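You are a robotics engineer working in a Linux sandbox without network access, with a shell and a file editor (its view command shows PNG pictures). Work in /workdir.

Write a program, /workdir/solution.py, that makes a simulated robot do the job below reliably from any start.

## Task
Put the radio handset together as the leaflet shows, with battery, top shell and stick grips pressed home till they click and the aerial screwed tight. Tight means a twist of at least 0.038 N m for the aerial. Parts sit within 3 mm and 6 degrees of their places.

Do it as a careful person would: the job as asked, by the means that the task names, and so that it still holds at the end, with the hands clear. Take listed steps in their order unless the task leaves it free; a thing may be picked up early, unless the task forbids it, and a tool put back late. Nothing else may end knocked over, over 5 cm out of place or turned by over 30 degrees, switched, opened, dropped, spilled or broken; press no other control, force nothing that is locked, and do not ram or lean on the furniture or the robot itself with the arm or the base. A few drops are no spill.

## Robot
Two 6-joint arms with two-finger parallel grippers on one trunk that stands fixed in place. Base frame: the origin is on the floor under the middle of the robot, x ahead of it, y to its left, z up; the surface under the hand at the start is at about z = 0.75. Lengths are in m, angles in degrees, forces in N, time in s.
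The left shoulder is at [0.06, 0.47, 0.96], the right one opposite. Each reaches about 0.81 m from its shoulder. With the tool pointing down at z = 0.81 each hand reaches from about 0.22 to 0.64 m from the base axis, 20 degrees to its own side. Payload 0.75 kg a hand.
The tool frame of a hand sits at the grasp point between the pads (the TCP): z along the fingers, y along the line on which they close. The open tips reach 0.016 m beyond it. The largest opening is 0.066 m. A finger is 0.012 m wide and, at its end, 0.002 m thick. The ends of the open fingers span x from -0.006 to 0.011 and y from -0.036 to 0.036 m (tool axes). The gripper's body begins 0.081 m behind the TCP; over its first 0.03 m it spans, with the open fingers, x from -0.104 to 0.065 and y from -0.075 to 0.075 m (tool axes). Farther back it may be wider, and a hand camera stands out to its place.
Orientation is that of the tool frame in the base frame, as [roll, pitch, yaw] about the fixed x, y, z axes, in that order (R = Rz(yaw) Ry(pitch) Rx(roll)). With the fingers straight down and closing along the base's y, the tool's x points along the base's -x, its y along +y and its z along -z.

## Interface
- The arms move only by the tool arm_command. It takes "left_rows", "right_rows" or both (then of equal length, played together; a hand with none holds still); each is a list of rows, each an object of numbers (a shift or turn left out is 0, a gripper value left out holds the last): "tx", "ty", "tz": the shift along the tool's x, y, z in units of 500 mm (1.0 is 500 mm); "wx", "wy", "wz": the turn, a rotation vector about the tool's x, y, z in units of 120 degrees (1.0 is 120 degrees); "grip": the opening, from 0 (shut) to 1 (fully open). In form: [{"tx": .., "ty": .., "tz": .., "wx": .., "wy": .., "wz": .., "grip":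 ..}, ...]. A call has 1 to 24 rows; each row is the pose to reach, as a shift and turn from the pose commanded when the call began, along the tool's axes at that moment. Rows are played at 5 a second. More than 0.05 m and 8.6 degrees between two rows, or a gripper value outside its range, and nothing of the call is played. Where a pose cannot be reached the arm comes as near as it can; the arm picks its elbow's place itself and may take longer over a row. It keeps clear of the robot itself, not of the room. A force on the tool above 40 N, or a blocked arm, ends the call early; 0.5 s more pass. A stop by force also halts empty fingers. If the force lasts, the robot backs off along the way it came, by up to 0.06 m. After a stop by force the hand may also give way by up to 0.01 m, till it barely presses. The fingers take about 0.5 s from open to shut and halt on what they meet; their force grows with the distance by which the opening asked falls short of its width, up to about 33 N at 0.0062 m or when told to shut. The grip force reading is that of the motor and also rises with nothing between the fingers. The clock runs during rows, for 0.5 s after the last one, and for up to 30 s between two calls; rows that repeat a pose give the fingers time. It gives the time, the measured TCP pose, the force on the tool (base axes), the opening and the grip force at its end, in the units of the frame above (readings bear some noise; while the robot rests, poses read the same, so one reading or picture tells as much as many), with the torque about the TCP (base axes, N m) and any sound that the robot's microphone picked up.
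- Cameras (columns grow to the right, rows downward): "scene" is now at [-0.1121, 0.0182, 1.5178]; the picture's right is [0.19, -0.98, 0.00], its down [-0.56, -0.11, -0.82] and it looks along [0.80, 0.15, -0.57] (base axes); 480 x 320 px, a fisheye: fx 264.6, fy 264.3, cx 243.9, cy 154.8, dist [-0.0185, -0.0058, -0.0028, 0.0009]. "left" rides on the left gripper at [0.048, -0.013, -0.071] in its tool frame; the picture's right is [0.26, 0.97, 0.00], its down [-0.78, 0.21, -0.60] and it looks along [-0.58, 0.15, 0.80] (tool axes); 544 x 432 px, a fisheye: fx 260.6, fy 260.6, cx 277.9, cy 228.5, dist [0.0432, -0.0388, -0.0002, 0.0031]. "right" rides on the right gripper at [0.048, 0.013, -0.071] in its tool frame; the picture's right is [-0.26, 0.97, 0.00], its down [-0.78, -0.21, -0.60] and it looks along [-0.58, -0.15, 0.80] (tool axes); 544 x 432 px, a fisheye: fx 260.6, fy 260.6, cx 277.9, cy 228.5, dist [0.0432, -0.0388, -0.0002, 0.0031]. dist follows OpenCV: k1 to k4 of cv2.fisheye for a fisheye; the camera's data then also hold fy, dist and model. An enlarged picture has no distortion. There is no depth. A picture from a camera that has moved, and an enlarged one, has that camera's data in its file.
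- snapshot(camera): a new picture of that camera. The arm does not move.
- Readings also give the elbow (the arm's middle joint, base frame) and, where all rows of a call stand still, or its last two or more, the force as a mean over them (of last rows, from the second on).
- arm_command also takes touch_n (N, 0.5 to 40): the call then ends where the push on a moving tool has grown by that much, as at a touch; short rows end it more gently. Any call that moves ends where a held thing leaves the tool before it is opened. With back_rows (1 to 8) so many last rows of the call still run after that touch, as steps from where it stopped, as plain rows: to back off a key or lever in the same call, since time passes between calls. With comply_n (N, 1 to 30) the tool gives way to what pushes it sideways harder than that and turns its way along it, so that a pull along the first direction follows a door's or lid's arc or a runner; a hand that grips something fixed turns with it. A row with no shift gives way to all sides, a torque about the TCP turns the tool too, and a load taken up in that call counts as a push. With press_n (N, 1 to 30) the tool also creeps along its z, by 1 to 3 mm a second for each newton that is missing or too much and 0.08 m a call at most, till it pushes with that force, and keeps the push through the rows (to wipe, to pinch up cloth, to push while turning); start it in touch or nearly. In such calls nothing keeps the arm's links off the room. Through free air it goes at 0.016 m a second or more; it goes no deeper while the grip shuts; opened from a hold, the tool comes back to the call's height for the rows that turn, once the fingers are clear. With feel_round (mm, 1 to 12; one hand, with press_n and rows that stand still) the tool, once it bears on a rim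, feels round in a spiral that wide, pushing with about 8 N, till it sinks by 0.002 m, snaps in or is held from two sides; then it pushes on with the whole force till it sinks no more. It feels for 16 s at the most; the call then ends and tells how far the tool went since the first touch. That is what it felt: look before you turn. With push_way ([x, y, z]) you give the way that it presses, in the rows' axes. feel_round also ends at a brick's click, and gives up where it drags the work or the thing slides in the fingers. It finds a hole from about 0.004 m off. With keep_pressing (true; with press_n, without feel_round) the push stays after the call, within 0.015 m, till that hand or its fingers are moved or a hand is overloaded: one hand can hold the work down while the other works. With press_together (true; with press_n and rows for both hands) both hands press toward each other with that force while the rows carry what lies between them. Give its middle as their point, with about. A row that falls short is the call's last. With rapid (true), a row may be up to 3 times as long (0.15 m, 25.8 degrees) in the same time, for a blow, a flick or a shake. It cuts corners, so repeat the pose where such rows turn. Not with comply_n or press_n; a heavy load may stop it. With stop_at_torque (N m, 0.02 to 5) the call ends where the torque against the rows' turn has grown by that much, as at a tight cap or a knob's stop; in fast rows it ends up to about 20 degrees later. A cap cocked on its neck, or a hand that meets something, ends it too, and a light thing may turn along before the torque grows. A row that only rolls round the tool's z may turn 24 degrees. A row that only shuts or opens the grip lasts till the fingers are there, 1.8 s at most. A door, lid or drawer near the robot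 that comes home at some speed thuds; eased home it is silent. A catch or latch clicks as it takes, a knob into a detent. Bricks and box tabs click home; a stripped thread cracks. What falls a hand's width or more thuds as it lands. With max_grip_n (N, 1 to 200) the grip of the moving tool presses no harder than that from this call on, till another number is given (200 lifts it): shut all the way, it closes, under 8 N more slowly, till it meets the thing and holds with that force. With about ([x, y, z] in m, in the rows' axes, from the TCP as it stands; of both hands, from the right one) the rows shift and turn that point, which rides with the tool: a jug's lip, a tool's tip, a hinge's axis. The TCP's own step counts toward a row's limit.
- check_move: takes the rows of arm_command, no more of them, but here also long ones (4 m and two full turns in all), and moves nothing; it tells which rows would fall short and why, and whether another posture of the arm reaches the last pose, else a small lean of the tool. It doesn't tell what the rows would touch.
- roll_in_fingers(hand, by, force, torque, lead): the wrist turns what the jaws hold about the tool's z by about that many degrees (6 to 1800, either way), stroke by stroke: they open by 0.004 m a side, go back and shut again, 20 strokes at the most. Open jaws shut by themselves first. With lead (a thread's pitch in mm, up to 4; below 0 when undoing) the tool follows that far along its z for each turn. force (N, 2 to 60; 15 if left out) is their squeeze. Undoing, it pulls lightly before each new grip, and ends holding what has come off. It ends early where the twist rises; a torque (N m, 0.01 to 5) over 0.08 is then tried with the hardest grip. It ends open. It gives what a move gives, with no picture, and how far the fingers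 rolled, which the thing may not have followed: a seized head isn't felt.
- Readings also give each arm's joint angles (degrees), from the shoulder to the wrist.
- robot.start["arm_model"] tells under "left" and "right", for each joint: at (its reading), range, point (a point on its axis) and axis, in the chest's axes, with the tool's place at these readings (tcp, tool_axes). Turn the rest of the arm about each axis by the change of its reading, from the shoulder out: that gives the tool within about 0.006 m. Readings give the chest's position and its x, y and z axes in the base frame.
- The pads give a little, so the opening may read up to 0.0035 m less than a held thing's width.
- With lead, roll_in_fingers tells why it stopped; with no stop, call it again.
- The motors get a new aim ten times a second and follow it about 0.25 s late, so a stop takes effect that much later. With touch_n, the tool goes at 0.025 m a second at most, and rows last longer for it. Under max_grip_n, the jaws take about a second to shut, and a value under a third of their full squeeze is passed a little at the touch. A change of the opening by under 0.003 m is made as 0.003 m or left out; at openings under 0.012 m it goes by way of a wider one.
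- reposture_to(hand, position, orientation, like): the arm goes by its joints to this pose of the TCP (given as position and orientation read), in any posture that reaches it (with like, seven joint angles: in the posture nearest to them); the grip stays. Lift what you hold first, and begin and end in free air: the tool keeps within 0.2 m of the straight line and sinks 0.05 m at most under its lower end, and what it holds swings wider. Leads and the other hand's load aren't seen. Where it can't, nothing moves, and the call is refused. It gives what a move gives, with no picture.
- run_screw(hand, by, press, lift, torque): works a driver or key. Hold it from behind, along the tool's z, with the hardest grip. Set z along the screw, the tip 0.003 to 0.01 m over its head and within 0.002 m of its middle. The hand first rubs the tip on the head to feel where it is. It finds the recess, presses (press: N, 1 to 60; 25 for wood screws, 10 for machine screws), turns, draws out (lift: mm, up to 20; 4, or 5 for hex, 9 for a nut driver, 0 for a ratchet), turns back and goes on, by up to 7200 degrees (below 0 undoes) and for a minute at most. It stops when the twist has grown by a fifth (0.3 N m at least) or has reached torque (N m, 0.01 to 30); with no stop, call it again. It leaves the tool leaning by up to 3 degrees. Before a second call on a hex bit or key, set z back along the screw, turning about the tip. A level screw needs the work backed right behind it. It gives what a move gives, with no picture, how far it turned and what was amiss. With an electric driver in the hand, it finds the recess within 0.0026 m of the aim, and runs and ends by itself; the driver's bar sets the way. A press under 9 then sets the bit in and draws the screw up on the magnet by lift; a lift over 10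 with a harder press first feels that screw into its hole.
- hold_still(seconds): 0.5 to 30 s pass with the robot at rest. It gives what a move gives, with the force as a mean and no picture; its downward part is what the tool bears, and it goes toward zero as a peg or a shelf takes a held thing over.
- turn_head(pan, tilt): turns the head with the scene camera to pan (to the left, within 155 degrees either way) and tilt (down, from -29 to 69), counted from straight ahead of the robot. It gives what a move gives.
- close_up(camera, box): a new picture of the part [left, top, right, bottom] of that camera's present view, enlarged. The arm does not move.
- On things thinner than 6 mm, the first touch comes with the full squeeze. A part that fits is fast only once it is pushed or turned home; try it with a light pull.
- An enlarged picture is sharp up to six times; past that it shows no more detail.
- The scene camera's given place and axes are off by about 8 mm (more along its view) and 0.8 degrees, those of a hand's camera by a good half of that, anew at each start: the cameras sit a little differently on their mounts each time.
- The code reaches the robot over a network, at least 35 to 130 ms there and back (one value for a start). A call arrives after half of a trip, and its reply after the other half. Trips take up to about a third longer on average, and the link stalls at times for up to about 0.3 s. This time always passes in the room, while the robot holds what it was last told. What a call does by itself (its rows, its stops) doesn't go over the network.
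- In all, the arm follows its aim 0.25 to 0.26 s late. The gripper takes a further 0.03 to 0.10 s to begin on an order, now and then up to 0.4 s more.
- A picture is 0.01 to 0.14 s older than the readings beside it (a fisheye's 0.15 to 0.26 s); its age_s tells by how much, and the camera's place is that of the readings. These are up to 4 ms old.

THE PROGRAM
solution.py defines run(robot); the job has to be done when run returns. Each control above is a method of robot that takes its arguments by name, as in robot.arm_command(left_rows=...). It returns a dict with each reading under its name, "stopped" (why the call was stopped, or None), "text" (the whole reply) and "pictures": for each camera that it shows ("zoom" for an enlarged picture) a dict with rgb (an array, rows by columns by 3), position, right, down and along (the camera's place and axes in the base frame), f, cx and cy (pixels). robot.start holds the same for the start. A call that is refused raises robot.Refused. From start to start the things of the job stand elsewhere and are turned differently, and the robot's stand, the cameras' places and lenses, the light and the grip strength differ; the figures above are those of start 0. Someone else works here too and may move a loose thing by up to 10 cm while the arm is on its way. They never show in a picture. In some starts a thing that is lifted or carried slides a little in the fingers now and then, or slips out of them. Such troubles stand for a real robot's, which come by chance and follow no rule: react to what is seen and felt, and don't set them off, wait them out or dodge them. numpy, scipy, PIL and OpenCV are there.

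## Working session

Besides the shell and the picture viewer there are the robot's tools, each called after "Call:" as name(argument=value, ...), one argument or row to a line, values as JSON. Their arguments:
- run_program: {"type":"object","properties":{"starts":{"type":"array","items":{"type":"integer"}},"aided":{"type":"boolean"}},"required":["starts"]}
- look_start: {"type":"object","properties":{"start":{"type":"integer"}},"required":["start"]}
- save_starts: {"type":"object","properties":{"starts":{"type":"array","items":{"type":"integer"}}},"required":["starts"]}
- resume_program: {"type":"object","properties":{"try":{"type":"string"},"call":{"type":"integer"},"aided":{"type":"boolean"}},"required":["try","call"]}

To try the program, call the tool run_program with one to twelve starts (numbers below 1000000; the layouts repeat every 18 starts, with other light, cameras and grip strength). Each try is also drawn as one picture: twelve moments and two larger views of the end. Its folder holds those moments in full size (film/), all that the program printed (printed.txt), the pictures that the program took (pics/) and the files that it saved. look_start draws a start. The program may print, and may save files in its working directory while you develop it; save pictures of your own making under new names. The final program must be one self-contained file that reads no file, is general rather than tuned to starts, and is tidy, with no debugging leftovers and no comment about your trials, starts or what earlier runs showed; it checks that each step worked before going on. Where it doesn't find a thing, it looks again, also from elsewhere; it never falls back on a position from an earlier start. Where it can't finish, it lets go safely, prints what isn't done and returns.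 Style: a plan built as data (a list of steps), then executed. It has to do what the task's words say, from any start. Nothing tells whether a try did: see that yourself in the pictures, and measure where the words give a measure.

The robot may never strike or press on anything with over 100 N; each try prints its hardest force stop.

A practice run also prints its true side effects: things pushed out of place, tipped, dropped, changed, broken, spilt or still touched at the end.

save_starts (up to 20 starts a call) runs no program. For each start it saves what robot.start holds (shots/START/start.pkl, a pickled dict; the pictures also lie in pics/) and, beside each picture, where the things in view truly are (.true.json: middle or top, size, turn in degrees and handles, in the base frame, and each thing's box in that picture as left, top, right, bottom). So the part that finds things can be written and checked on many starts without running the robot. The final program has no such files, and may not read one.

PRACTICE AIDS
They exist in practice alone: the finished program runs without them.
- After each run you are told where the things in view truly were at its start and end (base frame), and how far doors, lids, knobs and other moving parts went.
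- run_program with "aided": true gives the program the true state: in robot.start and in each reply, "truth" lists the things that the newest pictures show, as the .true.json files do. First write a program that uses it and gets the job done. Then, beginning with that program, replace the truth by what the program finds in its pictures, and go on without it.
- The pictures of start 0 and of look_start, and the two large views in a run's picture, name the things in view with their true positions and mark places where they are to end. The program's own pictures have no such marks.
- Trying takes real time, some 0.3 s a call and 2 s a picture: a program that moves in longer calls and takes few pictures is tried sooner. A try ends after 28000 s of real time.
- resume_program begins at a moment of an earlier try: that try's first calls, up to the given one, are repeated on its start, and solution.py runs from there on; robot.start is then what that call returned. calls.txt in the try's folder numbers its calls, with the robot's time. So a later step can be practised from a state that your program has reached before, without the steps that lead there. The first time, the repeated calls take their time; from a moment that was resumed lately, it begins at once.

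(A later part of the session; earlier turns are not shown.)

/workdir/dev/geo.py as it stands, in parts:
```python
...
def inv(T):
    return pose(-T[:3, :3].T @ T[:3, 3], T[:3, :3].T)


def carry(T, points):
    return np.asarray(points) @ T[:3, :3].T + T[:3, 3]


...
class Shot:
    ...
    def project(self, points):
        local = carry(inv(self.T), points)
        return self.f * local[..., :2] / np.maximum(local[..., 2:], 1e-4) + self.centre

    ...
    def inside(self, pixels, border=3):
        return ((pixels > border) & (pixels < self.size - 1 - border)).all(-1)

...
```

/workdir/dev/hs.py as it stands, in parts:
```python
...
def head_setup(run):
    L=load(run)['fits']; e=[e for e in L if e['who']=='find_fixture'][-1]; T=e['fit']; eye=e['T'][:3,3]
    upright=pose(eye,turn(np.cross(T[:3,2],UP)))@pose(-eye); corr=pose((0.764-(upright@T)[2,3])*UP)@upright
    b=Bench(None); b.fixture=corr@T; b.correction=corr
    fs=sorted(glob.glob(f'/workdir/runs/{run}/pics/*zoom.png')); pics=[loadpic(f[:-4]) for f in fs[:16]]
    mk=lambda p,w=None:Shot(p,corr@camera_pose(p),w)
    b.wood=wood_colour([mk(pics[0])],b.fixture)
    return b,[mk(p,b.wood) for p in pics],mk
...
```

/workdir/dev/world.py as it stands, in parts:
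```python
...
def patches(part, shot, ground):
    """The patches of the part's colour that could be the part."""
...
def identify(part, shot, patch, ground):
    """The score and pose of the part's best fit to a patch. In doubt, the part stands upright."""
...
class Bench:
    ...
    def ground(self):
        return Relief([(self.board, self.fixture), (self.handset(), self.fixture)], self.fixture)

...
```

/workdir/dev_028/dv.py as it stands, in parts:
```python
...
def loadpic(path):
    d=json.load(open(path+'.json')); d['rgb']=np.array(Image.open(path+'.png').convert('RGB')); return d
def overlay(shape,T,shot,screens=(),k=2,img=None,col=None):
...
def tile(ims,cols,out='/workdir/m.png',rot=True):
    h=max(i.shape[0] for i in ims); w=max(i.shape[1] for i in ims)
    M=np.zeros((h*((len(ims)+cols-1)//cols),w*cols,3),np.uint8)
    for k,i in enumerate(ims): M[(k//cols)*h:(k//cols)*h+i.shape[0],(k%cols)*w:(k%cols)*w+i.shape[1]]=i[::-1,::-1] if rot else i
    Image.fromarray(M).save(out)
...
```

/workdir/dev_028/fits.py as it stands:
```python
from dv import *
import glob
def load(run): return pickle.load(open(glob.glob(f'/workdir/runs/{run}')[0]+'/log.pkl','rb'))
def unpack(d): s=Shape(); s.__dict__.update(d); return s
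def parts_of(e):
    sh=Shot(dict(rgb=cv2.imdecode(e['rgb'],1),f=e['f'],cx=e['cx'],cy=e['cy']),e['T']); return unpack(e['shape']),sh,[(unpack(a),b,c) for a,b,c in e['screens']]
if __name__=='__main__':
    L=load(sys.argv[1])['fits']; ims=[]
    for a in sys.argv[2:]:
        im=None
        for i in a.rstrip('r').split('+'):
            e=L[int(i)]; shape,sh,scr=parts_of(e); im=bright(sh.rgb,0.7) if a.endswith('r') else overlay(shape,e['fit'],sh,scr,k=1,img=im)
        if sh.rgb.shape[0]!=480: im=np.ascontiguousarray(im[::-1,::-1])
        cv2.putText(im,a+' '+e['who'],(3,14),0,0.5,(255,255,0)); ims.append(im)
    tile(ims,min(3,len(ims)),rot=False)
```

Call:
run_program(
  starts=[306,309,317,319,320,321,322,315,318,307,310,316],
)

```text
start 306: the program ran to its end; ended at 745 s after 397 calls; force stops 0; side effects: none; picture: runs/037_start306/film.png
truly, at the start (base frame, m): circuit board middle [0.4, 0.27, 0.786], turned -90.0 degrees; lamp button middle [0.435, 0.037, 0.773], turned -41.0 degrees; block battery middle [0.47, 0.216, 0.773], turned 151.0 degrees; top shell middle [0.279, 0.073, 0.771], turned -97.0 degrees; stick grip middle [0.365, -0.207, 0.759], turned -38.0 degrees; stick grip middle [0.25, -0.073, 0.773], turned 30.0 degrees; aerial middle [0.325, -0.122, 0.822], turned -90.0 degrees; lower shell middle [0.365, 0.1, 0.781], turned -90.0 degrees; handset job board middle [0.355, 0.1, 0.761], turned -90.0 degrees; plush flower middle [0.592, -0.099, 0.768]; artificial plant middle [0.583, 0.034, 0.781], turned -129.0 degrees
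truly, at the end (base frame, m): circuit board middle [0.365, 0.079, 0.789], turned -90.0 degrees; lamp button middle [0.365, 0.08, 0.788], turned -17.0 degrees; block battery middle [0.365, 0.149, 0.776], turned -90.0 degrees; top shell middle [0.365, 0.1, 0.785], turned -90.0 degrees; stick grip middle [0.365, 0.056, 0.805], turned -144.0 degrees; stick grip middle [0.365, 0.102, 0.805], turned 58.0 degrees; aerial middle [0.365, 0.031, 0.851], turned -135.0 degrees
truly, parts that move: drive stick turns from 0 (shut) to 25 (open) degrees: -0 at the start, -0 to -0 on the way, -0 at the end; light button slides from 0 (shut) to 3 (open) mm: -0 at the start, -0 to -0 on the way, -0 at the end; front wheels turns from 0 (shut) to 360 (open) degrees: 0 at the start, 0 to 0 on the way, 0 at the end; rear wheels turns from 0 (shut) to 360 (open) degrees: 0 at the start, 0 to 0 on the way, 0 at the end
The handset is put together.

start 309: the program ran to its end; ended at 819 s after 436 calls; force stops 0; side effects: none; picture: runs/037_start309/film.png
truly, at the start (base frame, m): circuit board middle [0.4, 0.27, 0.786], turned -90.0 degrees; lamp button middle [0.268, 0.026, 0.773], turned -175.0 degrees; block battery middle [0.461, 0.161, 0.773], turned -13.0 degrees; top shell middle [0.413, -0.193, 0.767], turned 122.0 degrees; stick grip middle [0.459, -0.087, 0.773], turned 36.0 degrees; stick grip middle [0.419, -0.046, 0.773], turned -112.0 degrees; aerial middle [0.325, -0.122, 0.822], turned -90.0 degrees; lower shell middle [0.365, 0.1, 0.781], turned -90.0 degrees; handset job board middle [0.355, 0.1, 0.761], turned -90.0 degrees; plush flower middle [0.592, -0.099, 0.768]; artificial plant middle [0.583, 0.034, 0.781], turned -129.0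 degrees; radio handset leaflet middle [0.595, 0.501, 0.883], turned -90.0 degrees; striped plush pig middle [0.684, -0.101, 0.776]
truly, at the end (base frame, m): circuit board middle [0.365, 0.079, 0.789], turned -90.0 degrees; lamp button middle [0.365, 0.079, 0.788], turned -175.0 degrees; block battery middle [0.365, 0.149, 0.776], turned -90.0 degrees; top shell middle [0.365, 0.1, 0.785], turned -90.0 degrees; stick grip middle [0.365, 0.056, 0.805], turned 51.0 degrees; stick grip middle [0.365, 0.102, 0.805], turned -143.0 degrees; aerial middle [0.365, 0.031, 0.851], turned -121.0 degrees; radio handset leaflet middle [0.595, 0.501, 0.883], turned -90.0 degrees
truly, parts that move: drive stick turns from 0 (shut) to 25 (open) degrees: -0 at the start, -0 to -0 on the way, -0 at the end; rear wheels turns from 0 (shut) to 360 (open) degrees: 0 at the start, 0 to 0 on the way, 0 at the end; front wheels turns from 0 (shut) to 360 (open) degrees: 0 at the start, 0 to 0 on the way, 0 at the end
click second stick grip: the second stick grip does not click home
The handset is put together.

start 317: the program ran to its end; ended at 847 s after 429 calls; force stops 0; side effects: none; picture: runs/037_start317/film.png
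truly, at the start (base frame, m): circuit board middle [0.5, 0.27, 0.786], turned -90.0 degrees; lamp button middle [0.55, -0.094, 0.773], turned -139.0 degrees; block battery middle [0.576, 0.306, 0.773], turned -166.0 degrees; top shell middle [0.423, -0.218, 0.757], turned 8.0 degrees; stick grip middle [0.339, 0.279, 0.773], turned -91.0 degrees; stick grip middle [0.533, 0.037, 0.773], turned -71.0 degrees; aerial middle [0.425, -0.122, 0.822], turned -90.0 degrees; lower shell middle [0.465, 0.1, 0.781], turned -90.0 degrees; handset job board middle [0.455, 0.1, 0.761], turned -90.0 degrees; radio handset leaflet middle [0.726, 0.5, 0.883], turned -90.0 degrees
truly, at the end (base frame, m): circuit board middle [0.465, 0.079, 0.789], turned -91.0 degrees; lamp button middle [0.465, 0.079, 0.788], turned 172.0 degrees; block battery middle [0.465, 0.149, 0.776], turned -91.0 degrees; top shell middle [0.465, 0.1, 0.785], turned -91.0 degrees; stick grip middle [0.465, 0.056, 0.805], turned 179.0 degrees; stick grip middle [0.465, 0.102, 0.805], turned -72.0 degrees; aerial middle [0.465, 0.031, 0.851], turned -137.0 degrees
truly, parts that move: drive stick turns from 0 (shut) to 25 (open) degrees: -0 at the start, -0 to -0 on the way, -0 at the end; front wheels turns from 0 (shut) to 360 (open) degrees: 0 at the start, 0 to 0 on the way, 0 at the end; rear wheels turns from 0 (shut) to 360 (open) degrees: 0 at the start, 0 to 0 on the way, 0 at the end; light button slides from 0 (shut) to 3 (open) mm: -0 at the start, -0 to -0 on the way, -0 at the end
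lay lamp button: the lamp button is held too awkwardly
The handset is put together.

start 319: the program ran to its end; ended at 847 s after 430 calls; force stops 0; side effects: none; picture: runs/037_start319/film.png
truly, at the start (base frame, m): circuit board middle [0.4, 0.12, 0.786], turned -90.0 degrees; lamp button middle [0.298, -0.284, 0.773], turned 80.0 degrees; block battery middle [0.445, -0.113, 0.773], turned 40.0 degrees; top shell middle [0.402, -0.312, 0.771], turned 71.0 degrees; stick grip middle [0.499, -0.245, 0.759], turned -9.0 degrees; stick grip middle [0.255, -0.157, 0.773], turned -168.0 degrees; aerial middle [0.325, -0.272, 0.822], turned -90.0 degrees; lower shell middle [0.365, -0.05, 0.781], turned -90.0 degrees; handset job board middle [0.355, -0.05, 0.761], turned -90.0 degrees; artificial plant middle [0.583, -0.116, 0.781], turned -129.0 degrees; plush flower middle [0.592, -0.249, 0.768]; striped plush pig middle [0.684, -0.251, 0.776]; drive stick middle [0.712, -0.304, 0.787], turned to -0.0 degrees (shut 0.0, open 25.0); radio handset leaflet middle [0.631, 0.351, 0.883], turned -89.0 degrees; radio car middle [0.739, -0.447, 0.777], turned 72.0 degrees
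truly, at the end (base frame, m): circuit board middle [0.365, -0.071, 0.789], turned -90.0 degrees; lamp button middle [0.365, -0.07, 0.788], turned -155.0 degrees; block battery middle [0.365, -0.001, 0.776], turned -90.0 degrees; top shell middle [0.365, -0.05, 0.785], turned -90.0 degrees; stick grip middle [0.365, -0.048, 0.805], turned 29.0 degrees; stick grip middle [0.365, -0.094, 0.805], turned -170.0 degrees; aerial middle [0.365, -0.119, 0.851], turned -90.0 degrees
truly, parts that move: drive stick turns from 0 (shut) to 25 (open) degrees: -0 at the start, -0 to -0 on the way, -0 at the end; front wheels turns from 0 (shut) to 360 (open) degrees: 0 at the start, 0 to 0 on the way, 0 at the end; rear wheels turns from 0 (shut) to 360 (open) degrees: 0 at the start, 0 to 0 on the way, 0 at the end
The handset is put together.

start 320: the program ran to its end; ended at 756 s after 394 calls; force stops 0; side effects: none; picture: runs/037_start320/film.png
truly, at the start (base frame, m): circuit board middle [0.4, 0.27, 0.786], turned -90.0 degrees; lamp button middle [0.25, -0.021, 0.773], turned 110.0 degrees; block battery middle [0.507, 0.177, 0.759], turned -128.0 degrees; top shell middle [0.43, -0.072, 0.771], turned -90.0 degrees; stick grip middle [0.424, -0.177, 0.759], turned 78.0 degrees; stick grip middle [0.35, -0.044, 0.773], turned 99.0 degrees; aerial middle [0.325, -0.122, 0.822], turned -90.0 degrees; lower shell middle [0.365, 0.1, 0.781], turned -90.0 degrees; handset job board middle [0.355, 0.1, 0.761], turned -90.0 degrees; plush flower middle [0.592, -0.099, 0.768]; artificial plant middle [0.583, 0.034, 0.781], turned -129.0 degrees; striped plush pig middle [0.684, -0.101, 0.776]
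truly, at the end (base frame, m): circuit board middle [0.365, 0.08, 0.789], turned -90.0 degrees; lamp button middle [0.365, 0.08, 0.788], turned 152.0 degrees; block battery middle [0.365, 0.149, 0.776], turned -90.0 degrees; top shell middle [0.365, 0.1, 0.785], turned -90.0 degrees; stick grip middle [0.365, 0.057, 0.805], turned 49.0 degrees; stick grip middle [0.365, 0.103, 0.805], turned 114.0 degrees; aerial middle [0.365, 0.031, 0.851], turned -106.0 degrees; radio handset leaflet middle [0.605, 0.493, 0.883], turned -89.0 degrees
truly, parts that move: drive stick turns from 0 (shut) to 25 (open) degrees: -0 at the start, -0 to -0 on the way, -0 at the end; light button slides from 0 (shut) to 3 (open) mm: -0 at the start, -0 to -0 on the way, -0 at the end; front wheels turns from 0 (shut) to 360 (open) degrees: 0 at the start, 0 to 0 on the way, 0 at the end; rear wheels turns from 0 (shut) to 360 (open) degrees: 0 at the start, 0 to 0 on the way, 0 at the end
The handset is put together.

start 321: the program ran to its end; ended at 767 s after 390 calls; force stops 0; side effects: none; picture: runs/037_start321/film.png
truly, at the start (base frame, m): circuit board middle [0.5, 0.12, 0.786], turned -90.0 degrees; lamp button middle [0.415, 0.045, 0.773], turned 18.0 degrees; block battery middle [0.421, 0.105, 0.773], turned -117.0 degrees; top shell middle [0.548, -0.329, 0.764], turned 42.0 degrees; stick grip middle [0.404, -0.124, 0.773], turned -158.0 degrees; stick grip middle [0.336, 0.082, 0.773], turned 62.0 degrees; aerial middle [0.425, -0.272, 0.822], turned -90.0 degrees; lower shell middle [0.465, -0.05, 0.781], turned -90.0 degrees; handset job board middle [0.455, -0.05, 0.761], turned -90.0 degrees; radio handset leaflet middle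 [0.712, 0.314, 0.883], turned -93.0 degrees; artificial plant middle [0.683, -0.116, 0.781], turned -129.0 degrees; plush flower middle [0.692, -0.249, 0.768]
truly, at the end (base frame, m): circuit board middle [0.465, -0.072, 0.789], turned -90.0 degrees; lamp button middle [0.464, -0.072, 0.788], turned 16.0 degrees; block battery middle [0.465, -0.001, 0.776], turned -90.0 degrees; top shell middle [0.465, -0.05, 0.785], turned -90.0 degrees; stick grip middle [0.465, -0.049, 0.805], turned -159.0 degrees; stick grip middle [0.464, -0.095, 0.805], turned 59.0 degrees; aerial middle [0.465, -0.119, 0.851], turned -79.0 degrees
truly, parts that move: drive stick turns from 0 (shut) to 25 (open) degrees: -0 at the start, -0 to -0 on the way, -0 at the end; light button slides from 0 (shut) to 3 (open) mm: -0 at the start, -0 to -0 on the way, -0 at the end; front wheels turns from 0 (shut) to 360 (open) degrees: 0 at the start, 0 to 0 on the way, 0 at the end; rear wheels turns from 0 (shut) to 360 (open) degrees: 0 at the start, 0 to 0 on the way, 0 at the end
The handset is put together.

start 322: the program ran to its end; ended at 839 s after 450 calls; force stops 0; side effects: none; picture: runs/037_start322/film.png
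truly, at the start (base frame, m): circuit board middle [0.4, 0.22, 0.786], turned -90.0 degrees; lamp button middle [0.375, -0.056, 0.773], turned -157.0 degrees; block battery middle [0.466, 0.26, 0.773], turned 24.0 degrees; top shell middle [0.43, -0.122, 0.771], turned -90.0 degrees; stick grip middle [0.39, -0.251, 0.759], turned -169.0 degrees; stick grip middle [0.495, -0.196, 0.759], turned 25.0 degrees; aerial middle [0.325, -0.172, 0.822], turned -90.0 degrees; lower shell middle [0.365, 0.05, 0.781], turned -90.0 degrees; handset job board middle [0.355, 0.05, 0.761], turned -90.0 degrees; artificial plant middle [0.583, -0.016, 0.781], turned -129.0 degrees; plush flower middle [0.592, -0.149, 0.768]
truly, at the end (base frame, m): circuit board middle [0.365, 0.028, 0.789], turned -90.0 degrees; lamp button middle [0.365, 0.028, 0.788], turned -171.0 degrees; block battery middle [0.365, 0.099, 0.776], turned -90.0 degrees; top shell middle [0.365, 0.05, 0.785], turned -91.0 degrees; stick grip middle [0.365, 0.005, 0.805], turned 131.0 degrees; stick grip middle [0.365, 0.051, 0.805], turned 86.0 degrees; aerial middle [0.365, -0.019, 0.851], turned -91.0 degrees
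truly, parts that move: drive stick turns from 0 (shut) to 25 (open) degrees: -0 at the start, -0 to -0 on the way, -0 at the end; light button slides from 0 (shut) to 3 (open) mm: -0 at the start, -0 to -0 on the way, -0 at the end; front wheels turns from 0 (shut) to 360 (open) degrees: 0 at the start, 0 to 0 on the way, 0 at the end; rear wheels turns from 0 (shut) to 360 (open) degrees: 0 at the start, 0 to 0 on the way, 0 at the end
click second stick grip: the second stick grip does not click home
The handset is put together.

start 315: the program ran to its end; ended at 858 s after 454 calls; force stops 0; side effects: none; picture: runs/037_start315/film.png
truly, at the start (base frame, m): circuit board middle [0.45, 0.22, 0.786], turned -90.0 degrees; lamp button middle [0.298, -0.086, 0.773], turned 119.0 degrees; block battery middle [0.5, 0.099, 0.773], turned -132.0 degrees; top shell middle [0.481, -0.224, 0.769], turned 139.0 degrees; stick grip middle [0.32, 0.122, 0.773], turned 120.0 degrees; stick grip middle [0.288, 0.062, 0.773], turned 90.0 degrees; aerial middle [0.375, -0.172, 0.822], turned -90.0 degrees; lower shell middle [0.415, 0.05, 0.781], turned -90.0 degrees; handset job board middle [0.405, 0.05, 0.761], turned -90.0 degrees; artificial plant middle [0.633, -0.016, 0.781], turned -129.0 degrees; plush flower middle [0.642, -0.149, 0.768]; radio handset leaflet middle [0.657, 0.428, 0.883], turned -90.0 degrees
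truly, at the end (base frame, m): circuit board middle [0.415, 0.029, 0.789], turned -90.0 degrees; lamp button middle [0.415, 0.029, 0.788], turned 108.0 degrees; block battery middle [0.415, 0.099, 0.776], turned -90.0 degrees; top shell middle [0.415, 0.05, 0.785], turned -90.0 degrees; stick grip middle [0.415, 0.006, 0.805], turned 72.0 degrees; stick grip middle [0.415, 0.052, 0.805], turned 100.0 degrees; aerial middle [0.415, -0.019, 0.851], turned -73.0 degrees
truly, parts that move: drive stick turns from 0 (shut) to 25 (open) degrees: -0 at the start, -0 to -0 on the way, -0 at the end; front wheels turns from 0 (shut) to 360 (open) degrees: 0 at the start, 0 to 0 on the way, 0 at the end; rear wheels turns from 0 (shut) to 360 (open) degrees: 0 at the start, 0 to 0 on the way, 0 at the end
click battery: the arm was stopped on its way (stopped in row 7 (left hand): the held thing left the tool; the commanded pose is now the measured one)
The handset is put together.

start 318: the program ran to its end; ended at 800 s after 415 calls; force stops 0; side effects: none; picture: runs/037_start318/film.png
truly, at the start (base frame, m): circuit board middle [0.45, 0.12, 0.786], turned -90.0 degrees; lamp button middle [0.309, -0.021, 0.773], turned 132.0 degrees; block battery middle [0.354, 0.141, 0.773], turned 14.0 degrees; top shell middle [0.47, -0.29, 0.771], turned -96.0 degrees; stick grip middle [0.305, 0.152, 0.773], turned 79.0 degrees; stick grip middle [0.394, -0.318, 0.759], turned 100.0 degrees; aerial middle [0.375, -0.272, 0.822], turned -90.0 degrees; lower shell middle [0.415, -0.05, 0.781], turned -90.0 degrees; handset job board middle [0.405, -0.05, 0.761], turned -90.0 degrees; artificial plant middle [0.633, -0.116, 0.781], turned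 -129.0 degrees; plush flower middle [0.642, -0.249, 0.768]
truly, at the end (base frame, m): circuit board middle [0.415, -0.071, 0.789], turned -90.0 degrees; lamp button middle [0.415, -0.071, 0.788], turned 124.0 degrees; block battery middle [0.415, -0.001, 0.776], turned -91.0 degrees; top shell middle [0.415, -0.05, 0.785], turned -90.0 degrees; stick grip middle [0.415, -0.048, 0.805], turned -14.0 degrees; stick grip middle [0.414, -0.094, 0.805], turned 10.0 degrees; aerial middle [0.415, -0.119, 0.851], turned -78.0 degrees
truly, parts that move: drive stick turns from 0 (shut) to 25 (open) degrees: -0 at the start, -0 to -0 on the way, -0 at the end; front wheels turns from 0 (shut) to 360 (open) degrees: 0 at the start, 0 to 0 on the way, 0 at the end; light button slides from 0 (shut) to 3 (open) mm: -0 at the start, -0 to -0 on the way, -0 at the end
click first stick grip: the first stick grip does not click home
The handset is put together.

start 307: the program ran to its end; ended at 1286 s after 469 calls; force stops 0; side effects: none; picture: runs/037_start307/film.png
truly, at the start (base frame, m): circuit board middle [0.4, 0.17, 0.786], turned -90.0 degrees; lamp button middle [0.501, 0.084, 0.756], turned 88.0 degrees; block battery middle [0.305, 0.21, 0.773], turned 31.0 degrees; top shell middle [0.407, -0.226, 0.771], turned -75.0 degrees; stick grip middle [0.245, 0.173, 0.773], turned -68.0 degrees; stick grip middle [0.269, -0.134, 0.773], turned -164.0 degrees; aerial middle [0.325, -0.222, 0.822], turned -90.0 degrees; lower shell middle [0.365, 0.0, 0.781], turned -90.0 degrees; handset job board middle [0.355, 0.0, 0.761], turned -90.0 degrees; artificial plant middle [0.583, -0.066, 0.781], turned -129.0 degrees; plush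 flower middle [0.592, -0.199, 0.768]; radio handset leaflet middle [0.612, 0.369, 0.883], turned -91.0 degrees; striped plush pig middle [0.684, -0.201, 0.776]; plush puppy middle [0.74, -0.069, 0.768]
truly, at the end (base frame, m): circuit board middle [0.4, 0.17, 0.786], turned -90.0 degrees; lamp button middle [0.501, 0.084, 0.756], turned 88.0 degrees; block battery middle [0.349, 0.109, 0.778], turned -19.0 degrees; top shell middle [0.407, -0.226, 0.771], turned -75.0 degrees; stick grip middle [0.245, 0.173, 0.773], turned -68.0 degrees; stick grip middle [0.269, -0.134, 0.773], turned -164.0 degrees; aerial middle [0.325, -0.222, 0.822], turned -90.0 degrees
truly, parts that move: drive stick turns from 0 (shut) to 25 (open) degrees: -0 at the start, -0 to -0 on the way, -0 at the end; front wheels turns from 0 (shut) to 360 (open) degrees: 0 at the start, 0 to 0 on the way, 0 at the end; light button slides from 0 (shut) to 3 (open) mm: -0 at the start, -0 to -0 on the way, -0 at the end
click battery: the arm was stopped on its way (stopped in row 17 (left hand): the held thing left the tool; the commanded pose is now the measured one)
click battery: the battery is not to be found
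click battery: the battery is not to be found
click battery: the battery is not to be found
click battery: the battery is not to be found
click battery: the battery is not to be found
click battery: the battery is not to be found
click battery: the battery is not to be found
click battery: the battery is not to be found
click battery: the battery is not to be found
Not done: click battery, lay circuit board, lay lamp button, click top shell, click first stick grip, click second stick grip, lay aerial, screw aerial

start 310: the program ran to its end; ended at 857 s after 456 calls; force stops 0; side effects: none; picture: runs/037_start310/film.png
truly, at the start (base frame, m): circuit board middle [0.4, 0.27, 0.786], turned -90.0 degrees; lamp button middle [0.269, 0.007, 0.773], turned 44.0 degrees; block battery middle [0.448, 0.054, 0.773], turned 97.0 degrees; top shell middle [0.367, -0.188, 0.765], turned 169.0 degrees; stick grip middle [0.476, 0.207, 0.773], turned -39.0 degrees; stick grip middle [0.349, 0.22, 0.773], turned -63.0 degrees; aerial middle [0.325, -0.122, 0.822], turned -90.0 degrees; lower shell middle [0.365, 0.1, 0.781], turned -90.0 degrees; handset job board middle [0.355, 0.1, 0.761], turned -90.0 degrees; plush flower middle [0.592, -0.099, 0.768]; artificial plant middle [0.583, 0.034, 0.781], turned -129.0 degrees; striped plush pig middle [0.684, -0.101, 0.776]; radio handset leaflet middle [0.612, 0.491, 0.883], turned -85.0 degrees
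truly, at the end (base frame, m): circuit board middle [0.365, 0.079, 0.789], turned -90.0 degrees; lamp button middle [0.365, 0.08, 0.788], turned 57.0 degrees; block battery middle [0.365, 0.149, 0.776], turned -90.0 degrees; top shell middle [0.365, 0.1, 0.785], turned -90.0 degrees; stick grip middle [0.365, 0.102, 0.805], turned -84.0 degrees; stick grip middle [0.365, 0.056, 0.805], turned -77.0 degrees; aerial middle [0.365, 0.031, 0.851], turned -120.0 degrees; radio handset leaflet middle [0.612, 0.491, 0.883], turned -85.0 degrees
truly, parts that move: drive stick turns from 0 (shut) to 25 (open) degrees: -0 at the start, -0 to -0 on the way, -0 at the end; rear wheels turns from 0 (shut) to 360 (open) degrees: 0 at the start, 0 to 0 on the way, 0 at the end; front wheels turns from 0 (shut) to 360 (open) degrees: 0 at the start, 0 to 0 on the way, 0 at the end
screw aerial: the fingers have lost the top of the aerial
The handset is put together.

start 316: the program ran to its end; ended at 766 s after 406 calls; force stops 0; side effects: none; picture: runs/037_start316/film.png
truly, at the start (base frame, m): circuit board middle [0.4, 0.22, 0.786], turned -90.0 degrees; lamp button middle [0.283, -0.041, 0.773], turned 23.0 degrees; block battery middle [0.477, 0.218, 0.773], turned -29.0 degrees; top shell middle [0.45, -0.181, 0.771], turned -23.0 degrees; stick grip middle [0.279, -0.223, 0.759], turned 30.0 degrees; stick grip middle [0.424, 0.012, 0.773], turned -149.0 degrees; aerial middle [0.325, -0.172, 0.822], turned -90.0 degrees; lower shell middle [0.365, 0.05, 0.781], turned -90.0 degrees; handset job board middle [0.355, 0.05, 0.761], turned -90.0 degrees; artificial plant middle [0.583, -0.016, 0.781], turned -129.0 degrees; plush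 flower middle [0.592, -0.149, 0.768]; striped plush pig middle [0.684, -0.151, 0.776]
truly, at the end (base frame, m): circuit board middle [0.365, 0.03, 0.789], turned -90.0 degrees; lamp button middle [0.365, 0.03, 0.788], turned 34.0 degrees; block battery middle [0.365, 0.099, 0.776], turned -90.0 degrees; top shell middle [0.365, 0.05, 0.785], turned -90.0 degrees; stick grip middle [0.365, 0.007, 0.805], turned 0.0 degrees; stick grip middle [0.365, 0.053, 0.805], turned -164.0 degrees; aerial middle [0.365, -0.019, 0.851], turned -75.0 degrees
truly, parts that move: front wheels turns from 0 (shut) to 360 (open) degrees: 0 at the start, 0 to 0 on the way, 0 at the end; rear wheels turns from 0 (shut) to 360 (open) degrees: 0 at the start, 0 to 0 on the way, 0 at the end; drive stick turns from 0 (shut) to 25 (open) degrees: -0 at the start, -0 to -0 on the way, -0 at the end; light button slides from 0 (shut) to 3 (open) mm: -0 at the start, -0 to -0 on the way, -0 at the end
The handset is put together.
```

```bash
cd /workdir/dev; ./l 037 8; grep -v "   J " /workdir/runs/037_start307/log.txt | sed -n 1,40p | cut -c1-200
```

```text
## /workdir/runs/037_start306
 596.1  >> straddle left
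## /workdir/runs/037_start307
 107.8   TEXT arm_command stopped in row 17 (left hand): the held thing left the tool; the commanded pose is now the measured one
 107.8   FAILURE the arm was stopped on its way (stopped in row 17 (left hand): the held thing left the tool; the commanded pose i
 118.7  >> scan left
 168.6  >> scan left
 209.3  >> scan right
 215.0  >> scan right
 231.2  >> scan left
 235.4  >> scan left
## /workdir/runs/037_start309
 318.9  >> set_down right
 531.5  >> press_home right
 555.9   FAILURE the second stick grip does not click home @ click new carry_out
 564.5  >> inspect left
 570.1  >> press_home left
 669.4  >> straddle left
## /workdir/runs/037_start310
 356.7  >> set_down right
 643.9  >> straddle left
 694.4   FAILURE the fingers have lost the top of the aerial @ stroke new screw
 703.9  >> inspect left
 709.3  >> straddle left
## /workdir/runs/037_start315
 101.9   TEXT arm_command stopped in row 7 (left hand): the held thing left the tool; the commanded pose is now the measured one
 101.9   FAILURE the arm was stopped on its way (stopped in row 7 (left hand): the held thing left the tool; the commanded pose is
 439.2  >> press_home right
 540.9  >> press_home left
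 687.2  >> straddle right
## /workdir/runs/037_start316
 344.9  >> press_home right
 587.1  >> straddle right
## /workdir/runs/037_start317
 259.3   FAILURE the lamp button is held too awkwardly @ tool_for insert bring
 264.1  >> put_aside right
 264.1  >> set_down right
 286.7  >> inspect left
 376.0  >> set_down right
 522.5  >> press_home left
 686.0  >> straddle left
## /workdir/runs/037_start318
 435.2  >> press_home left
 458.9   FAILURE the first stick grip does not click home @ click new carry_out
 467.3  >> inspect right
 472.9  >> press_home right
 660.8  >> straddle right
## /workdir/runs/037_start319
 436.8  >> press_home right
 695.3  >> straddle right
## /workdir/runs/037_start320
 387.3  >> press_home left
 596.5  >> straddle left
## /workdir/runs/037_start321
 518.0  >> press_home right
 613.4  >> straddle right
## /workdir/runs/037_start322
 513.8  >> press_home right
 538.6   FAILURE the second stick grip does not click home @ click new carry_out
 547.2  >> inspect right
 684.5  >> straddle right
  12.1   fit 0 find_fixture 0.83 [ 2.7 -2.  -0.9  0.2  0.1 -0. ]
  12.1   fit 1 find_fixture 0.68 [-0.3 -0.7 -1.2 -0.4 -0.2 -0.1]
  12.1 ===== click battery cpu 5
  12.1   fit 2 identify 0.57 [-1.3  0.3 -0.1 -0.2 -0.4  8.1]
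  12.1   fit 3 identify 0.50 [-0.3  2.6 -1.3 -1.7  0.1  4.4]
  12.1   fit 4 identify 0.58 [ 2.7 -0.3 -0.4  0.6  1.7 -9. ]
  12.1   fit 5 identify 0.61 [  3.7   1.8  -0.7   0.8   0.1 -11.7]
  12.1   fit 6 identify 0.69 [ 0.2 -0.6  0.3 -1.9 -0.4  1.4]
  12.1   fit 7 identify 0.65 [-0.6  0.6  0.6  0.9 -0.4 -1.6]
  12.1   fit 8 identify 0.88 [-0.  -6.4 -4.   0.4 -0.  -0.3]
  12.1   fit 9 identify 0.89 [-0.   8.3 -5.4 -1.9 -0.2 -0.3]
  12.1   fit 10 identify 0.53 [-5.1  0.3 -5.   0.3 -0.9  2.7]
  12.1   fit 11 identify 0.49 [ 5.   3.  -5.3 -0.2  0.3  1.7]
  12.1   fit 12 identify 0.49 [ 1.1 -0.5  1.7 -2.1  0.6  1.3]
  12.1   fit 13 identify 0.54 [-1.7  0.3  2.2  0.8 -0.4 -0.9]
  12.1   fit 14 identify 0.83 [-0.2 -7.4 -2.4  2.1  0.6 -0.5]
  12.1   fit 15 identify 0.87 [ 0.2  9.5 -3.9 -3.1 -0.8 -0.5]
  12.1  find battery (array([-60.6, 209.7,   0.9]), array([ -0.,   0., 121.]))
  12.1   fit 16 identify 0.41 [-2.5 -0.1 -1.8  0.3 -3.7 -9.6]
  12.1   fit 17 identify 0.47 [10.5  1.4 -9.9 -4.   3.9 -2.5]
  12.1   fit 18 identify 0.74 [ 0.  0. -0.  0. -0.  0.]
  12.1   fit 19 identify 0.66 [ 0.2  0.1  0.3 -0.1  0.1  0.1]
  12.1   fit 20 identify 0.27 [  5.   15.2  -3.7  -4.8  -1.1 -11.5]
  12.1   fit 21 identify 0.26 [ -3.9 -15.3  -4.8   2.    0.6  -3.5]
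  12.1   fit 22 identify 0.44 [ 6.5  9.6 -8.5  0.1 -1.3  3.9]
  12.1   fit 23 identify 0.42 [-0.4 -2.2 -0.2  8.3 -1.3 -2.3]
  12.1   fit 24 identify 0.79 [-0.8 -0.3  1.1 -0.1  0.1 -0. ]
  12.1   fit 25 identify 0.72 [ 1.   0.4  1.4  0.1  0.2 -0.1]
  12.1   fit 26 identify 0.18 [-0.2  0.  -0.3 -0.1 -0.1  0. ]
  12.1   fit 27 identify 0.16 [ 0.7  5.9 -1.  -3.2  0.1 -2.6]
  12.1  find circuit board (array([ 35.5, 170.2,   7.1]), array([ 0. , -0. , -0.1]))
  12.1  find lamp button (array([126.6,  82.6,  -5.8]), array([ 96.5,   0. , 102.5]))
  12.1   fit 28 identify 0.42 [ -4.6   0.5  -2.2   3.3 -29.8  -2.5]
  12.1   fit 29 identify 0.33 [-1.8 -0.5  2.3 -4.  -7.8  0. ]
  12.1   fit 30 identify 0.90 [-0.2  0.1  0.3  0.   0.   0. ]
  12.1   fit 31 identify 0.69 [-0.2 -0.2 -0.3  0.1  0.1  0. ]
  12.1   fit 32 identify 0.95 [-0.7  0.5  1.   0.2  0.1  0.1]
  12.1   fit 33 identify 0.67 [ 0.5 -0.4  0.7 -0.  -0.1  0.1]
  12.1  find top shell (array([  41.8, -226.4,    0.4]), array([ 0. , -0. , 14.4]))
  12.1  find first stick grip (array([-119.8,  173.3,    0.1]), array([ 0., -0.,  0.]))
```

View /workdir/runs/037_start307/film.png

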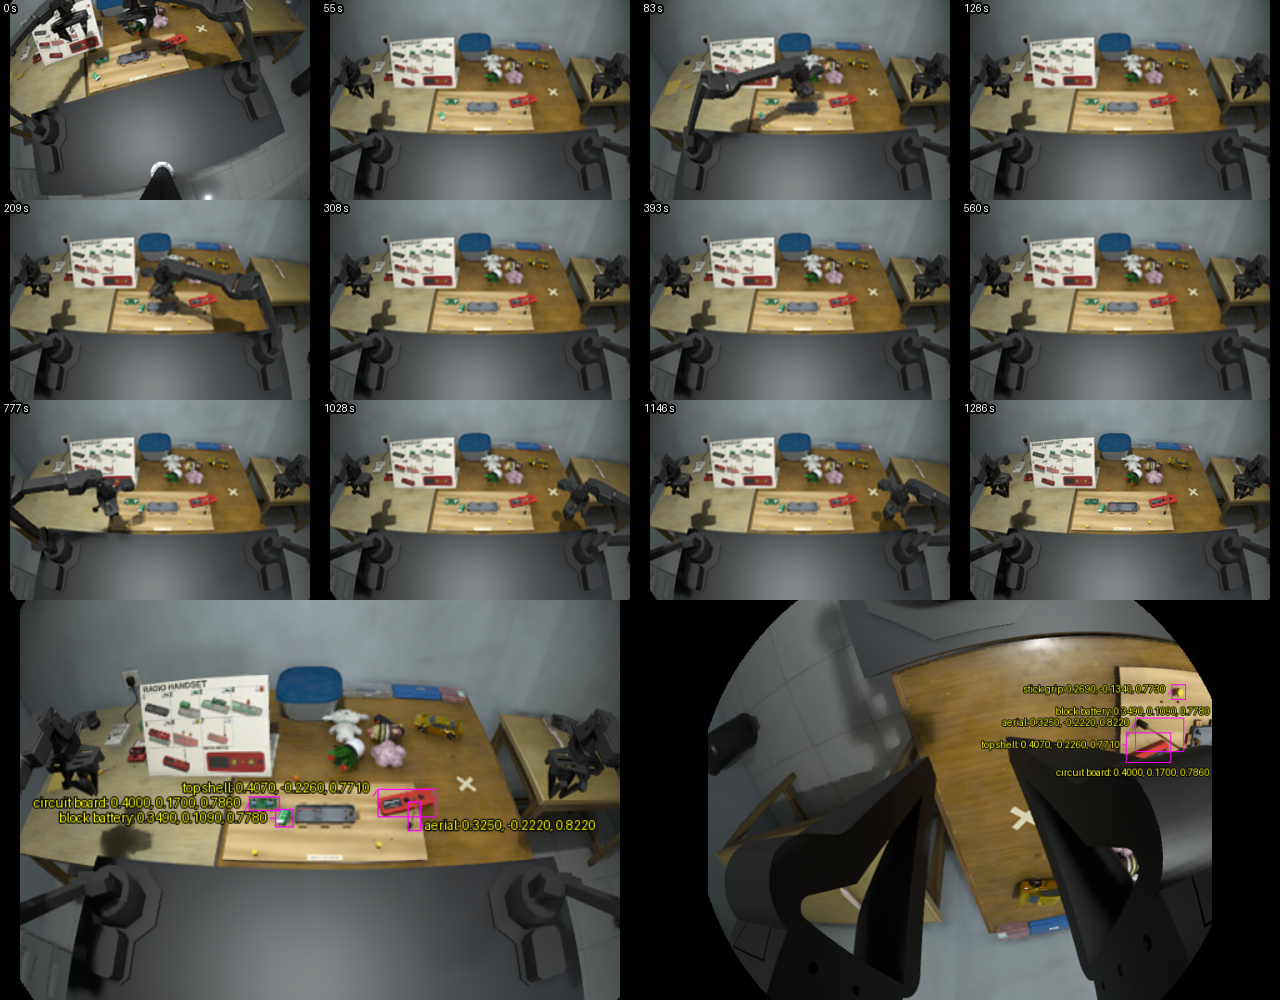

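```bash
cd /workdir/dev; cat > t44.py <<'E'
from hs import *
run='037_start307'
b,shots,mk=head_setup(run)
fs=sorted(glob.glob(f'/workdir/runs/{run}/pics/*zoom.png'))
pics=[(f,loadpic(f[:-4])) for f in fs[16:70]]
p=b.parts['battery']; ims=[]; g=b.ground(); tgt=np.array([-0.016,0.109,0.012])
for f,pc in pics:
    if pc['position'][2]<1.3: continue
    sh=mk(pc,b.wood); out=[]
    px=sh.project(carry(b.fixture,tgt))
    if not sh.inside(px): continue
    for m in patches(p,sh,g):
        if np.linalg.norm(np.argwhere(m).mean(0)[::-1]-px)>0.03*sh.f/0.8: continue
        s,T=identify(p,sh,m,g)
        out.append(((carry(inv(b.fixture)@T,p.centre)*1e3).round().astype(int).tolist(),Rotation.from_matrix(T[:3,:3]).as_euler('xyz',degrees=True).round().tolist(),'%.2f'%s))
        if len(ims)<4 and sh.f>1500: ims+=[sh.rgb.copy(),overlay(p.shape,T,sh,k=1)]
    print(f[-12:-9],int(sh.f),out)
    if len(ims)>=4: break
if ims: tile(ims,2,rot=False)
E
python3 t44.py; ls /workdir/runs/037_start307/pics | wc -l
```

```text
059 818 [([-18, 109, 17], [-0.0, 1.0, 71.0], '0.45')]
061 1744 [([-15, 107, 18], [180.0, -2.0, 71.0], '0.38')]
068 1069 [([-19, 109, 16], [-3.0, -0.0, 70.0], '0.42')]
072 1258 [([-18, 108, 17], [-1.0, 1.0, 71.0], '0.54')]
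074 1744 [([-20, 108, 17], [-1.0, -2.0, 71.0], '0.37')]
576
```

View /workdir/m.png

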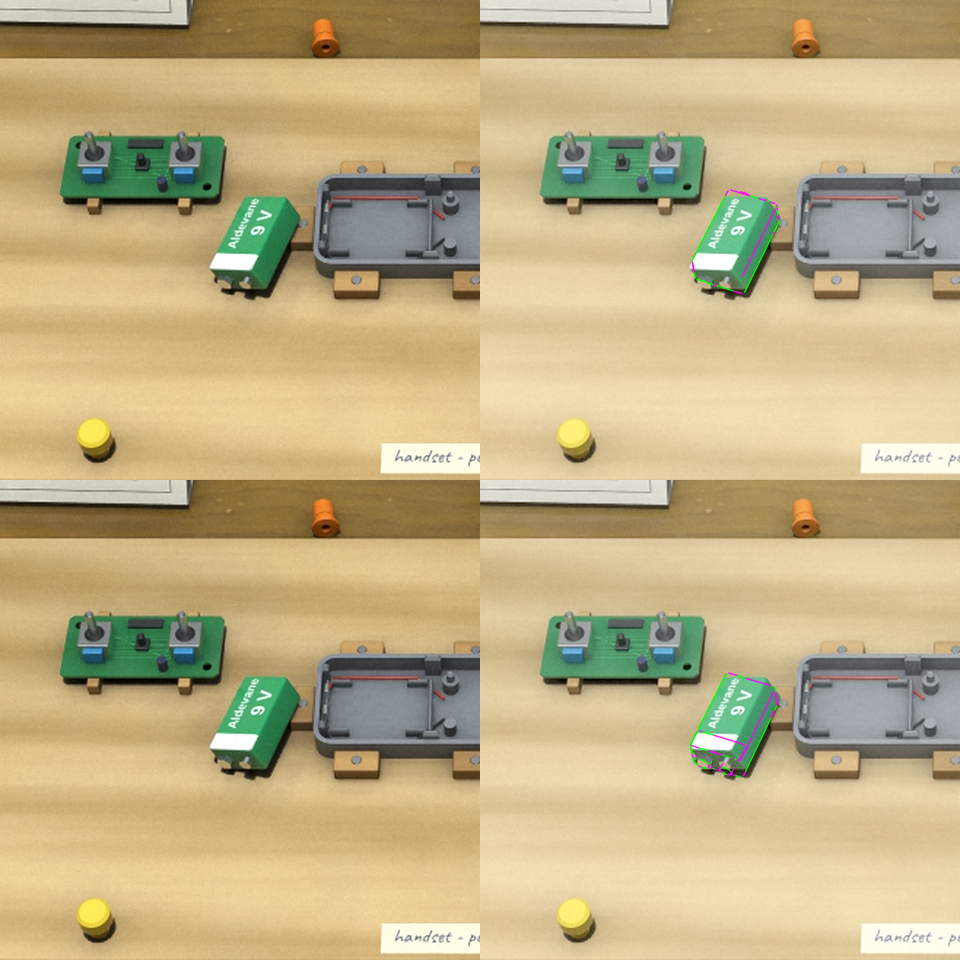

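```bash
cd /workdir/dev; f() { awk -v a=$2 -v b=$3 '$1>=a && $1<=b' /workdir/runs/037_start$1/log.txt | grep -v -E "   J |identify|^ *[0-9.]+ +n " | cut -c1-150; }; echo 322; f 322 488 600 | grep -v "push [12]"; echo 309; f 309 520 590 | grep -v "push [12]"
```

```text
322
 489.1   watch 140 0.64 0.58 find [ -1.2  -0.2  13.3   1.1   0.8 149.3] in hand [ 3.1  0.1 28.4]
 493.8   watch 143 0.78 0.56 find [  1.5   0.5  11.2   0.2  -0.2 149.3] in hand [ 3.1  0.1 28.4]
 500.6     lower 6.8 short 2.5
 501.7     push 9 True [-0.2 -0.2 -0.3] F [-2.3 -3.   4.3]
 501.7   watch 146 0.76 0.60 find [ -0.3  -0.8   7.2   0.4   0.4 149.3] in hand [ 3.2  0.1 28.4]
 507.0   watch 149 0.63 0.60 find [ -0.6  -1.6   3.2  -0.7  -3.5 149.5] in hand [ 2.3  0.1 28. ]
 513.8  >> press_home right
 517.8   fit 152 check 0.71 [-0.  -0.   2.   0.2  0.2  0. ]
 517.8   CHECK 0.0 2.0 0.3 handset 0.60
 525.6     lower 4.0 short 2.7
 532.6     push 32 True [-2.5 -2.4 -4.2] F [-1.6 -1.9 23.4]
 533.7     push 36 True [-2.6 -2.6 -4.3] F [-2.6 -2.  26.9]
 534.9     push 40 True [-2.5 -2.3 -4.4] F [ 8.3 13.5 33.8]
 538.6   FAILURE the second stick grip does not click home @ click new carry_out
 547.2 ===== review second stick grip cpu 152
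 547.2 ===== click second stick grip cpu 152
 547.2  >> inspect right
 553.7   fit 154 check 0.00 [ 0.  -0.   0.1  1.   1.  -0. ]
 553.7   CHECK inf inf inf handset 0.67
 553.7  MOVE right True 0.1 lean 8 5
 561.0   fit 155 sight 0.75 [ 0.6  0.4 -3.5 -2.4  0.7 -0. ]
 564.4   fit 156 sight 0.73 [ 0.3  1.2 -1.7  0.   0.  -0. ]
 569.6   grip 0.0 -> 13.3  33.4 N
 575.1   watch 158 0.60 0.56 find [ -1.5   0.2  25.    0.5   2.2 149.5] in hand [ 3.5  0.2 28.2]
 580.2   watch 161 0.77 0.57 find [  1.3   2.   16.6  -0.1  -0.6 149.4] in hand [ 3.6  0.2 28.3]
 585.1   watch 164 0.75 0.60 find [ -0.7  -0.3  13.2  -0.1  -0.2 149.4] in hand [ 3.6  0.1 28.3]
 597.6     lower 9.2 short 3.0
 598.8     push 9 True [-1.1 -1.7 -1.3] F [-3.2 -4.3  1.8]
309
 525.2   watch 148 0.59 0.77 find [ -0.4  -0.4   1.2  -0.9  -3.  149.8] in hand [ 4.6  0.  27.1]
 531.5  >> press_home right
 534.5   fit 151 check 0.82 [-0.   0.   0.7 -0.2  0.1  0. ]
 534.5   CHECK 0.0 0.7 0.3 handset 0.70
 543.0     lower 4.0 short 2.3
 550.0     push 32 True [-0.6 -3.6 -1.6] F [ 9.  13.5 25.2]
 551.2     push 36 True [-0.8 -4.  -1.8] F [ 2.5  5.4 27.1]
 552.3     push 40 True [-0.9 -4.1 -1.9] F [ 3.3  7.6 31.4]
 555.9   FAILURE the second stick grip does not click home @ click new carry_out
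 564.5 ===== review second stick grip cpu 154
 564.5 ===== click second stick grip cpu 154
 564.5  >> inspect left
 570.1   fit 153 check 0.81 [-0.1 -0.   1.3 -0.1  0.3 -0. ]
 570.1   CHECK 0.1 1.3 0.3 handset 0.62
 570.1  >> press_home left
 576.4   fit 155 check 0.74 [-0.   0.   1.1 -0.7  0.2  0. ]
 576.4   CHECK 0.0 1.1 0.7 handset 0.62
 584.3     lower 4.0 short 2.1
 589.0   TEXT arm_command heard: snap
```

```bash
cd /workdir/dev; cat > t45.py <<'E'
import glob,re
for d in sorted(glob.glob('/workdir/runs/03[67]_*')):
    step=None; out=[]; last=None; side='?'
    for l in open(d+'/log.txt'):
        if '=====' in l: step=l.split('=====')[1].split('cpu')[0].strip()
        if not step or 'grip' not in step: continue
        if 'MOVE' in l: side='h'+l.split('MOVE')[1].split()[0][0]+l.split()[-1]
        if 'press_home' in l:
            side='P'+l.split()[-1][0]
        if 'snap' in l and 'TEXT' in l: last='snap'; continue
        m=re.search(r'push (\d+) \w+ \[(.*?)\] F \[(.*?)\]',l)
        if m:
            f=int(m[1]); v=[float(x) for x in m[2].split()]
            if last=='snap' or f==(40 if side[0]=='P' else 36): out.append('%s%s:%s%d(%.1f,%.1f,%.1f)'%(step[6],side,'OK' if last=='snap' else 'no',f,*v))
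            last=None
    print(d[-3:],' '.join(out))
E
python3 t45.py
```

```text
215 fhl0:no36(0.4,0.2,-4.0) fhl0:OK20(-0.1,0.3,-1.4) sPr:OK24(-1.1,-1.7,-2.3)
217 fhr5:OK24(-0.6,-0.5,-1.7) shl15:OK24(-1.3,0.9,-1.0)
218 fhr5:OK20(-0.2,-0.5,-1.7) shr0:OK20(-0.4,0.1,-1.6)
220 fhl0:OK20(0.1,0.1,-2.8) shl0:OK20(0.5,0.2,-1.3)
223 fhl10:OK20(-0.4,1.5,-1.5) shr0:OK20(-0.7,-1.3,-1.2)
224 fhr10:OK20(-0.2,-0.8,-1.4) shr15:OK20(-0.3,1.2,-3.0)
225 
228 
306 fhl5:OK20(-0.8,1.0,-1.7) shr15:OK28(-1.8,-2.7,-2.5)
307 
309 fhl20:OK24(-1.0,2.0,-1.5) sPr:no40(-0.9,-4.1,-1.9) sPl:OK24(-0.4,0.9,-2.2)
310 fhl0:OK20(0.5,-0.5,-1.4) shl0:OK20(0.4,0.5,-1.7)
315 fhl0:no36(-2.8,4.7,-13.2) fPl:OK20(0.6,-0.2,-1.4) shl10:OK24(-0.9,0.7,-1.2)
316 fhl10:OK24(-0.5,4.5,-8.0) shr5:OK24(-1.1,-0.8,-3.8)
317 fPl:OK20(-0.4,0.3,-1.2) shl10:OK20(-0.7,1.4,-2.0)
318 fPl:no40(-2.7,4.1,-1.7) fPr:OK20(-0.4,0.1,-1.5) shr30:OK32(-5.2,-2.4,-9.5)
319 fhr0:OK32(-1.9,-3.4,-6.4) shr0:OK24(-0.2,-0.5,-3.2)
320 fPl:OK20(0.5,0.6,-1.4) shr15:OK24(-1.5,-2.9,-1.5)
321 fhr10:OK24(-1.1,-1.5,-1.5) sPr:OK20(-1.1,-0.1,-3.6)
322 fhr15:OK20(-1.3,-2.0,-3.1) sPr:no40(-2.5,-2.3,-4.4) shr5:OK20(-0.9,-1.2,-1.7)
```

```bash
cd /workdir/dev; f() { awk -v a=$2 -v b=$3 '$1>=a && $1<=b' /workdir/runs/037_start$1/log.txt | grep -v -E "   J |identify|^ *[0-9.]+ +n " | cut -c1-150; }; echo 310; f 310 640 740 | grep -v "fit "; echo 317; f 317 205 300 | grep -v "push [12]"
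```

```text
310
 643.9  >> straddle left
 657.6   bead [ -1.5 -67.7 145.7] off [ -1.1   1.  -20.3]
 660.1   lean 0 [ -54.2   39.6   56.9   -2.9   84.2 -119.9]
 666.1   bead [ -1.5 -67.4 145.8] off [-1.   3.2 -1. ]
 673.1   grip 0.0 -> 5.6  32.7 N
 677.6     spun to 119 w 5.6 [-0.1  0.9 -0.4]
 682.7   bead [ -0.9 -67.9 144.6] off [-2.7  1.9 -4.7]
 685.2     lower 4.7 short 3.1
 693.2   grip 0.0 -> 0.0  22.1 N
 694.4   FAILURE the fingers have lost the top of the aerial @ stroke new screw
 703.9 ===== review aerial cpu 185
 703.9  >> inspect left
 709.3   CHECK 0.2 -1.1 1.2 handset 0.66
 709.3 ===== screw aerial cpu 187
 709.3  >> straddle left
 723.6   bead [ -1.5 -68.1 144.2] off [ -0.7   1.7 -20.4]
 726.1   lean 0 [ -54.1   39.8   56.9   -2.9   84.1 -119.5]
 732.3   bead [ -0.9 -68.1 145. ] off [ 1.4 -0.8  0.8]
317
 210.9   fit 63 calibrate 0.77 [-0.3  0.2 -1.2 -0.1 -0.2 -0.4]
 221.8   fit 64 calibrate 0.72 [0.7 1.5 1.6 0.5 0.  0.1]
 230.2   fit 65 calibrate 0.69 [ 1.6  0.2  0.8  0.2 -0.   0.1]
 230.2  MOVE right True 4.6 lean 35 35
 240.1   fit 66 sight 0.65 [-4.3 -6.   0.6 -0.1 -0.1 -0. ]
 243.2   fit 67 sight 0.61 [-0.3  0.5 -0.4 -0.2 -0.1  0. ]
 246.9   grip 0.0 -> 10.1  30.7 N
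 254.3   watch 69 0.66 0.58 find [ -0.6   2.2  26.8   0.3  -0.8 165.2] in hand [ 9.5 -0.4 23.2]
 259.3   watch 72 0.63 0.57 find [  1.3  -1.6  11.4   0.2   0.4 165.1] in hand [ 9.5 -0.6 23.2]
 259.3   FAILURE the lamp button is held too awkwardly @ tool_for insert bring
 264.1  >> put_aside right
 264.1  >> set_down right
 275.8     lower 2.5 short 2.3
 286.7 ===== review lamp button cpu 87
 286.7  find lamp button (array([-60.4,  -3.2,   0.1]), array([ 0., -0.,  0.]))
 286.7  >> inspect left
 295.4   fit 77 check 0.75 [ 0.5 -0.5 -0.4 -0.1 -0.1 -0.2]
 295.4   CHECK 0.8 -0.4 0.3 handset 0.75
 295.4 ===== lay lamp button cpu 92
```

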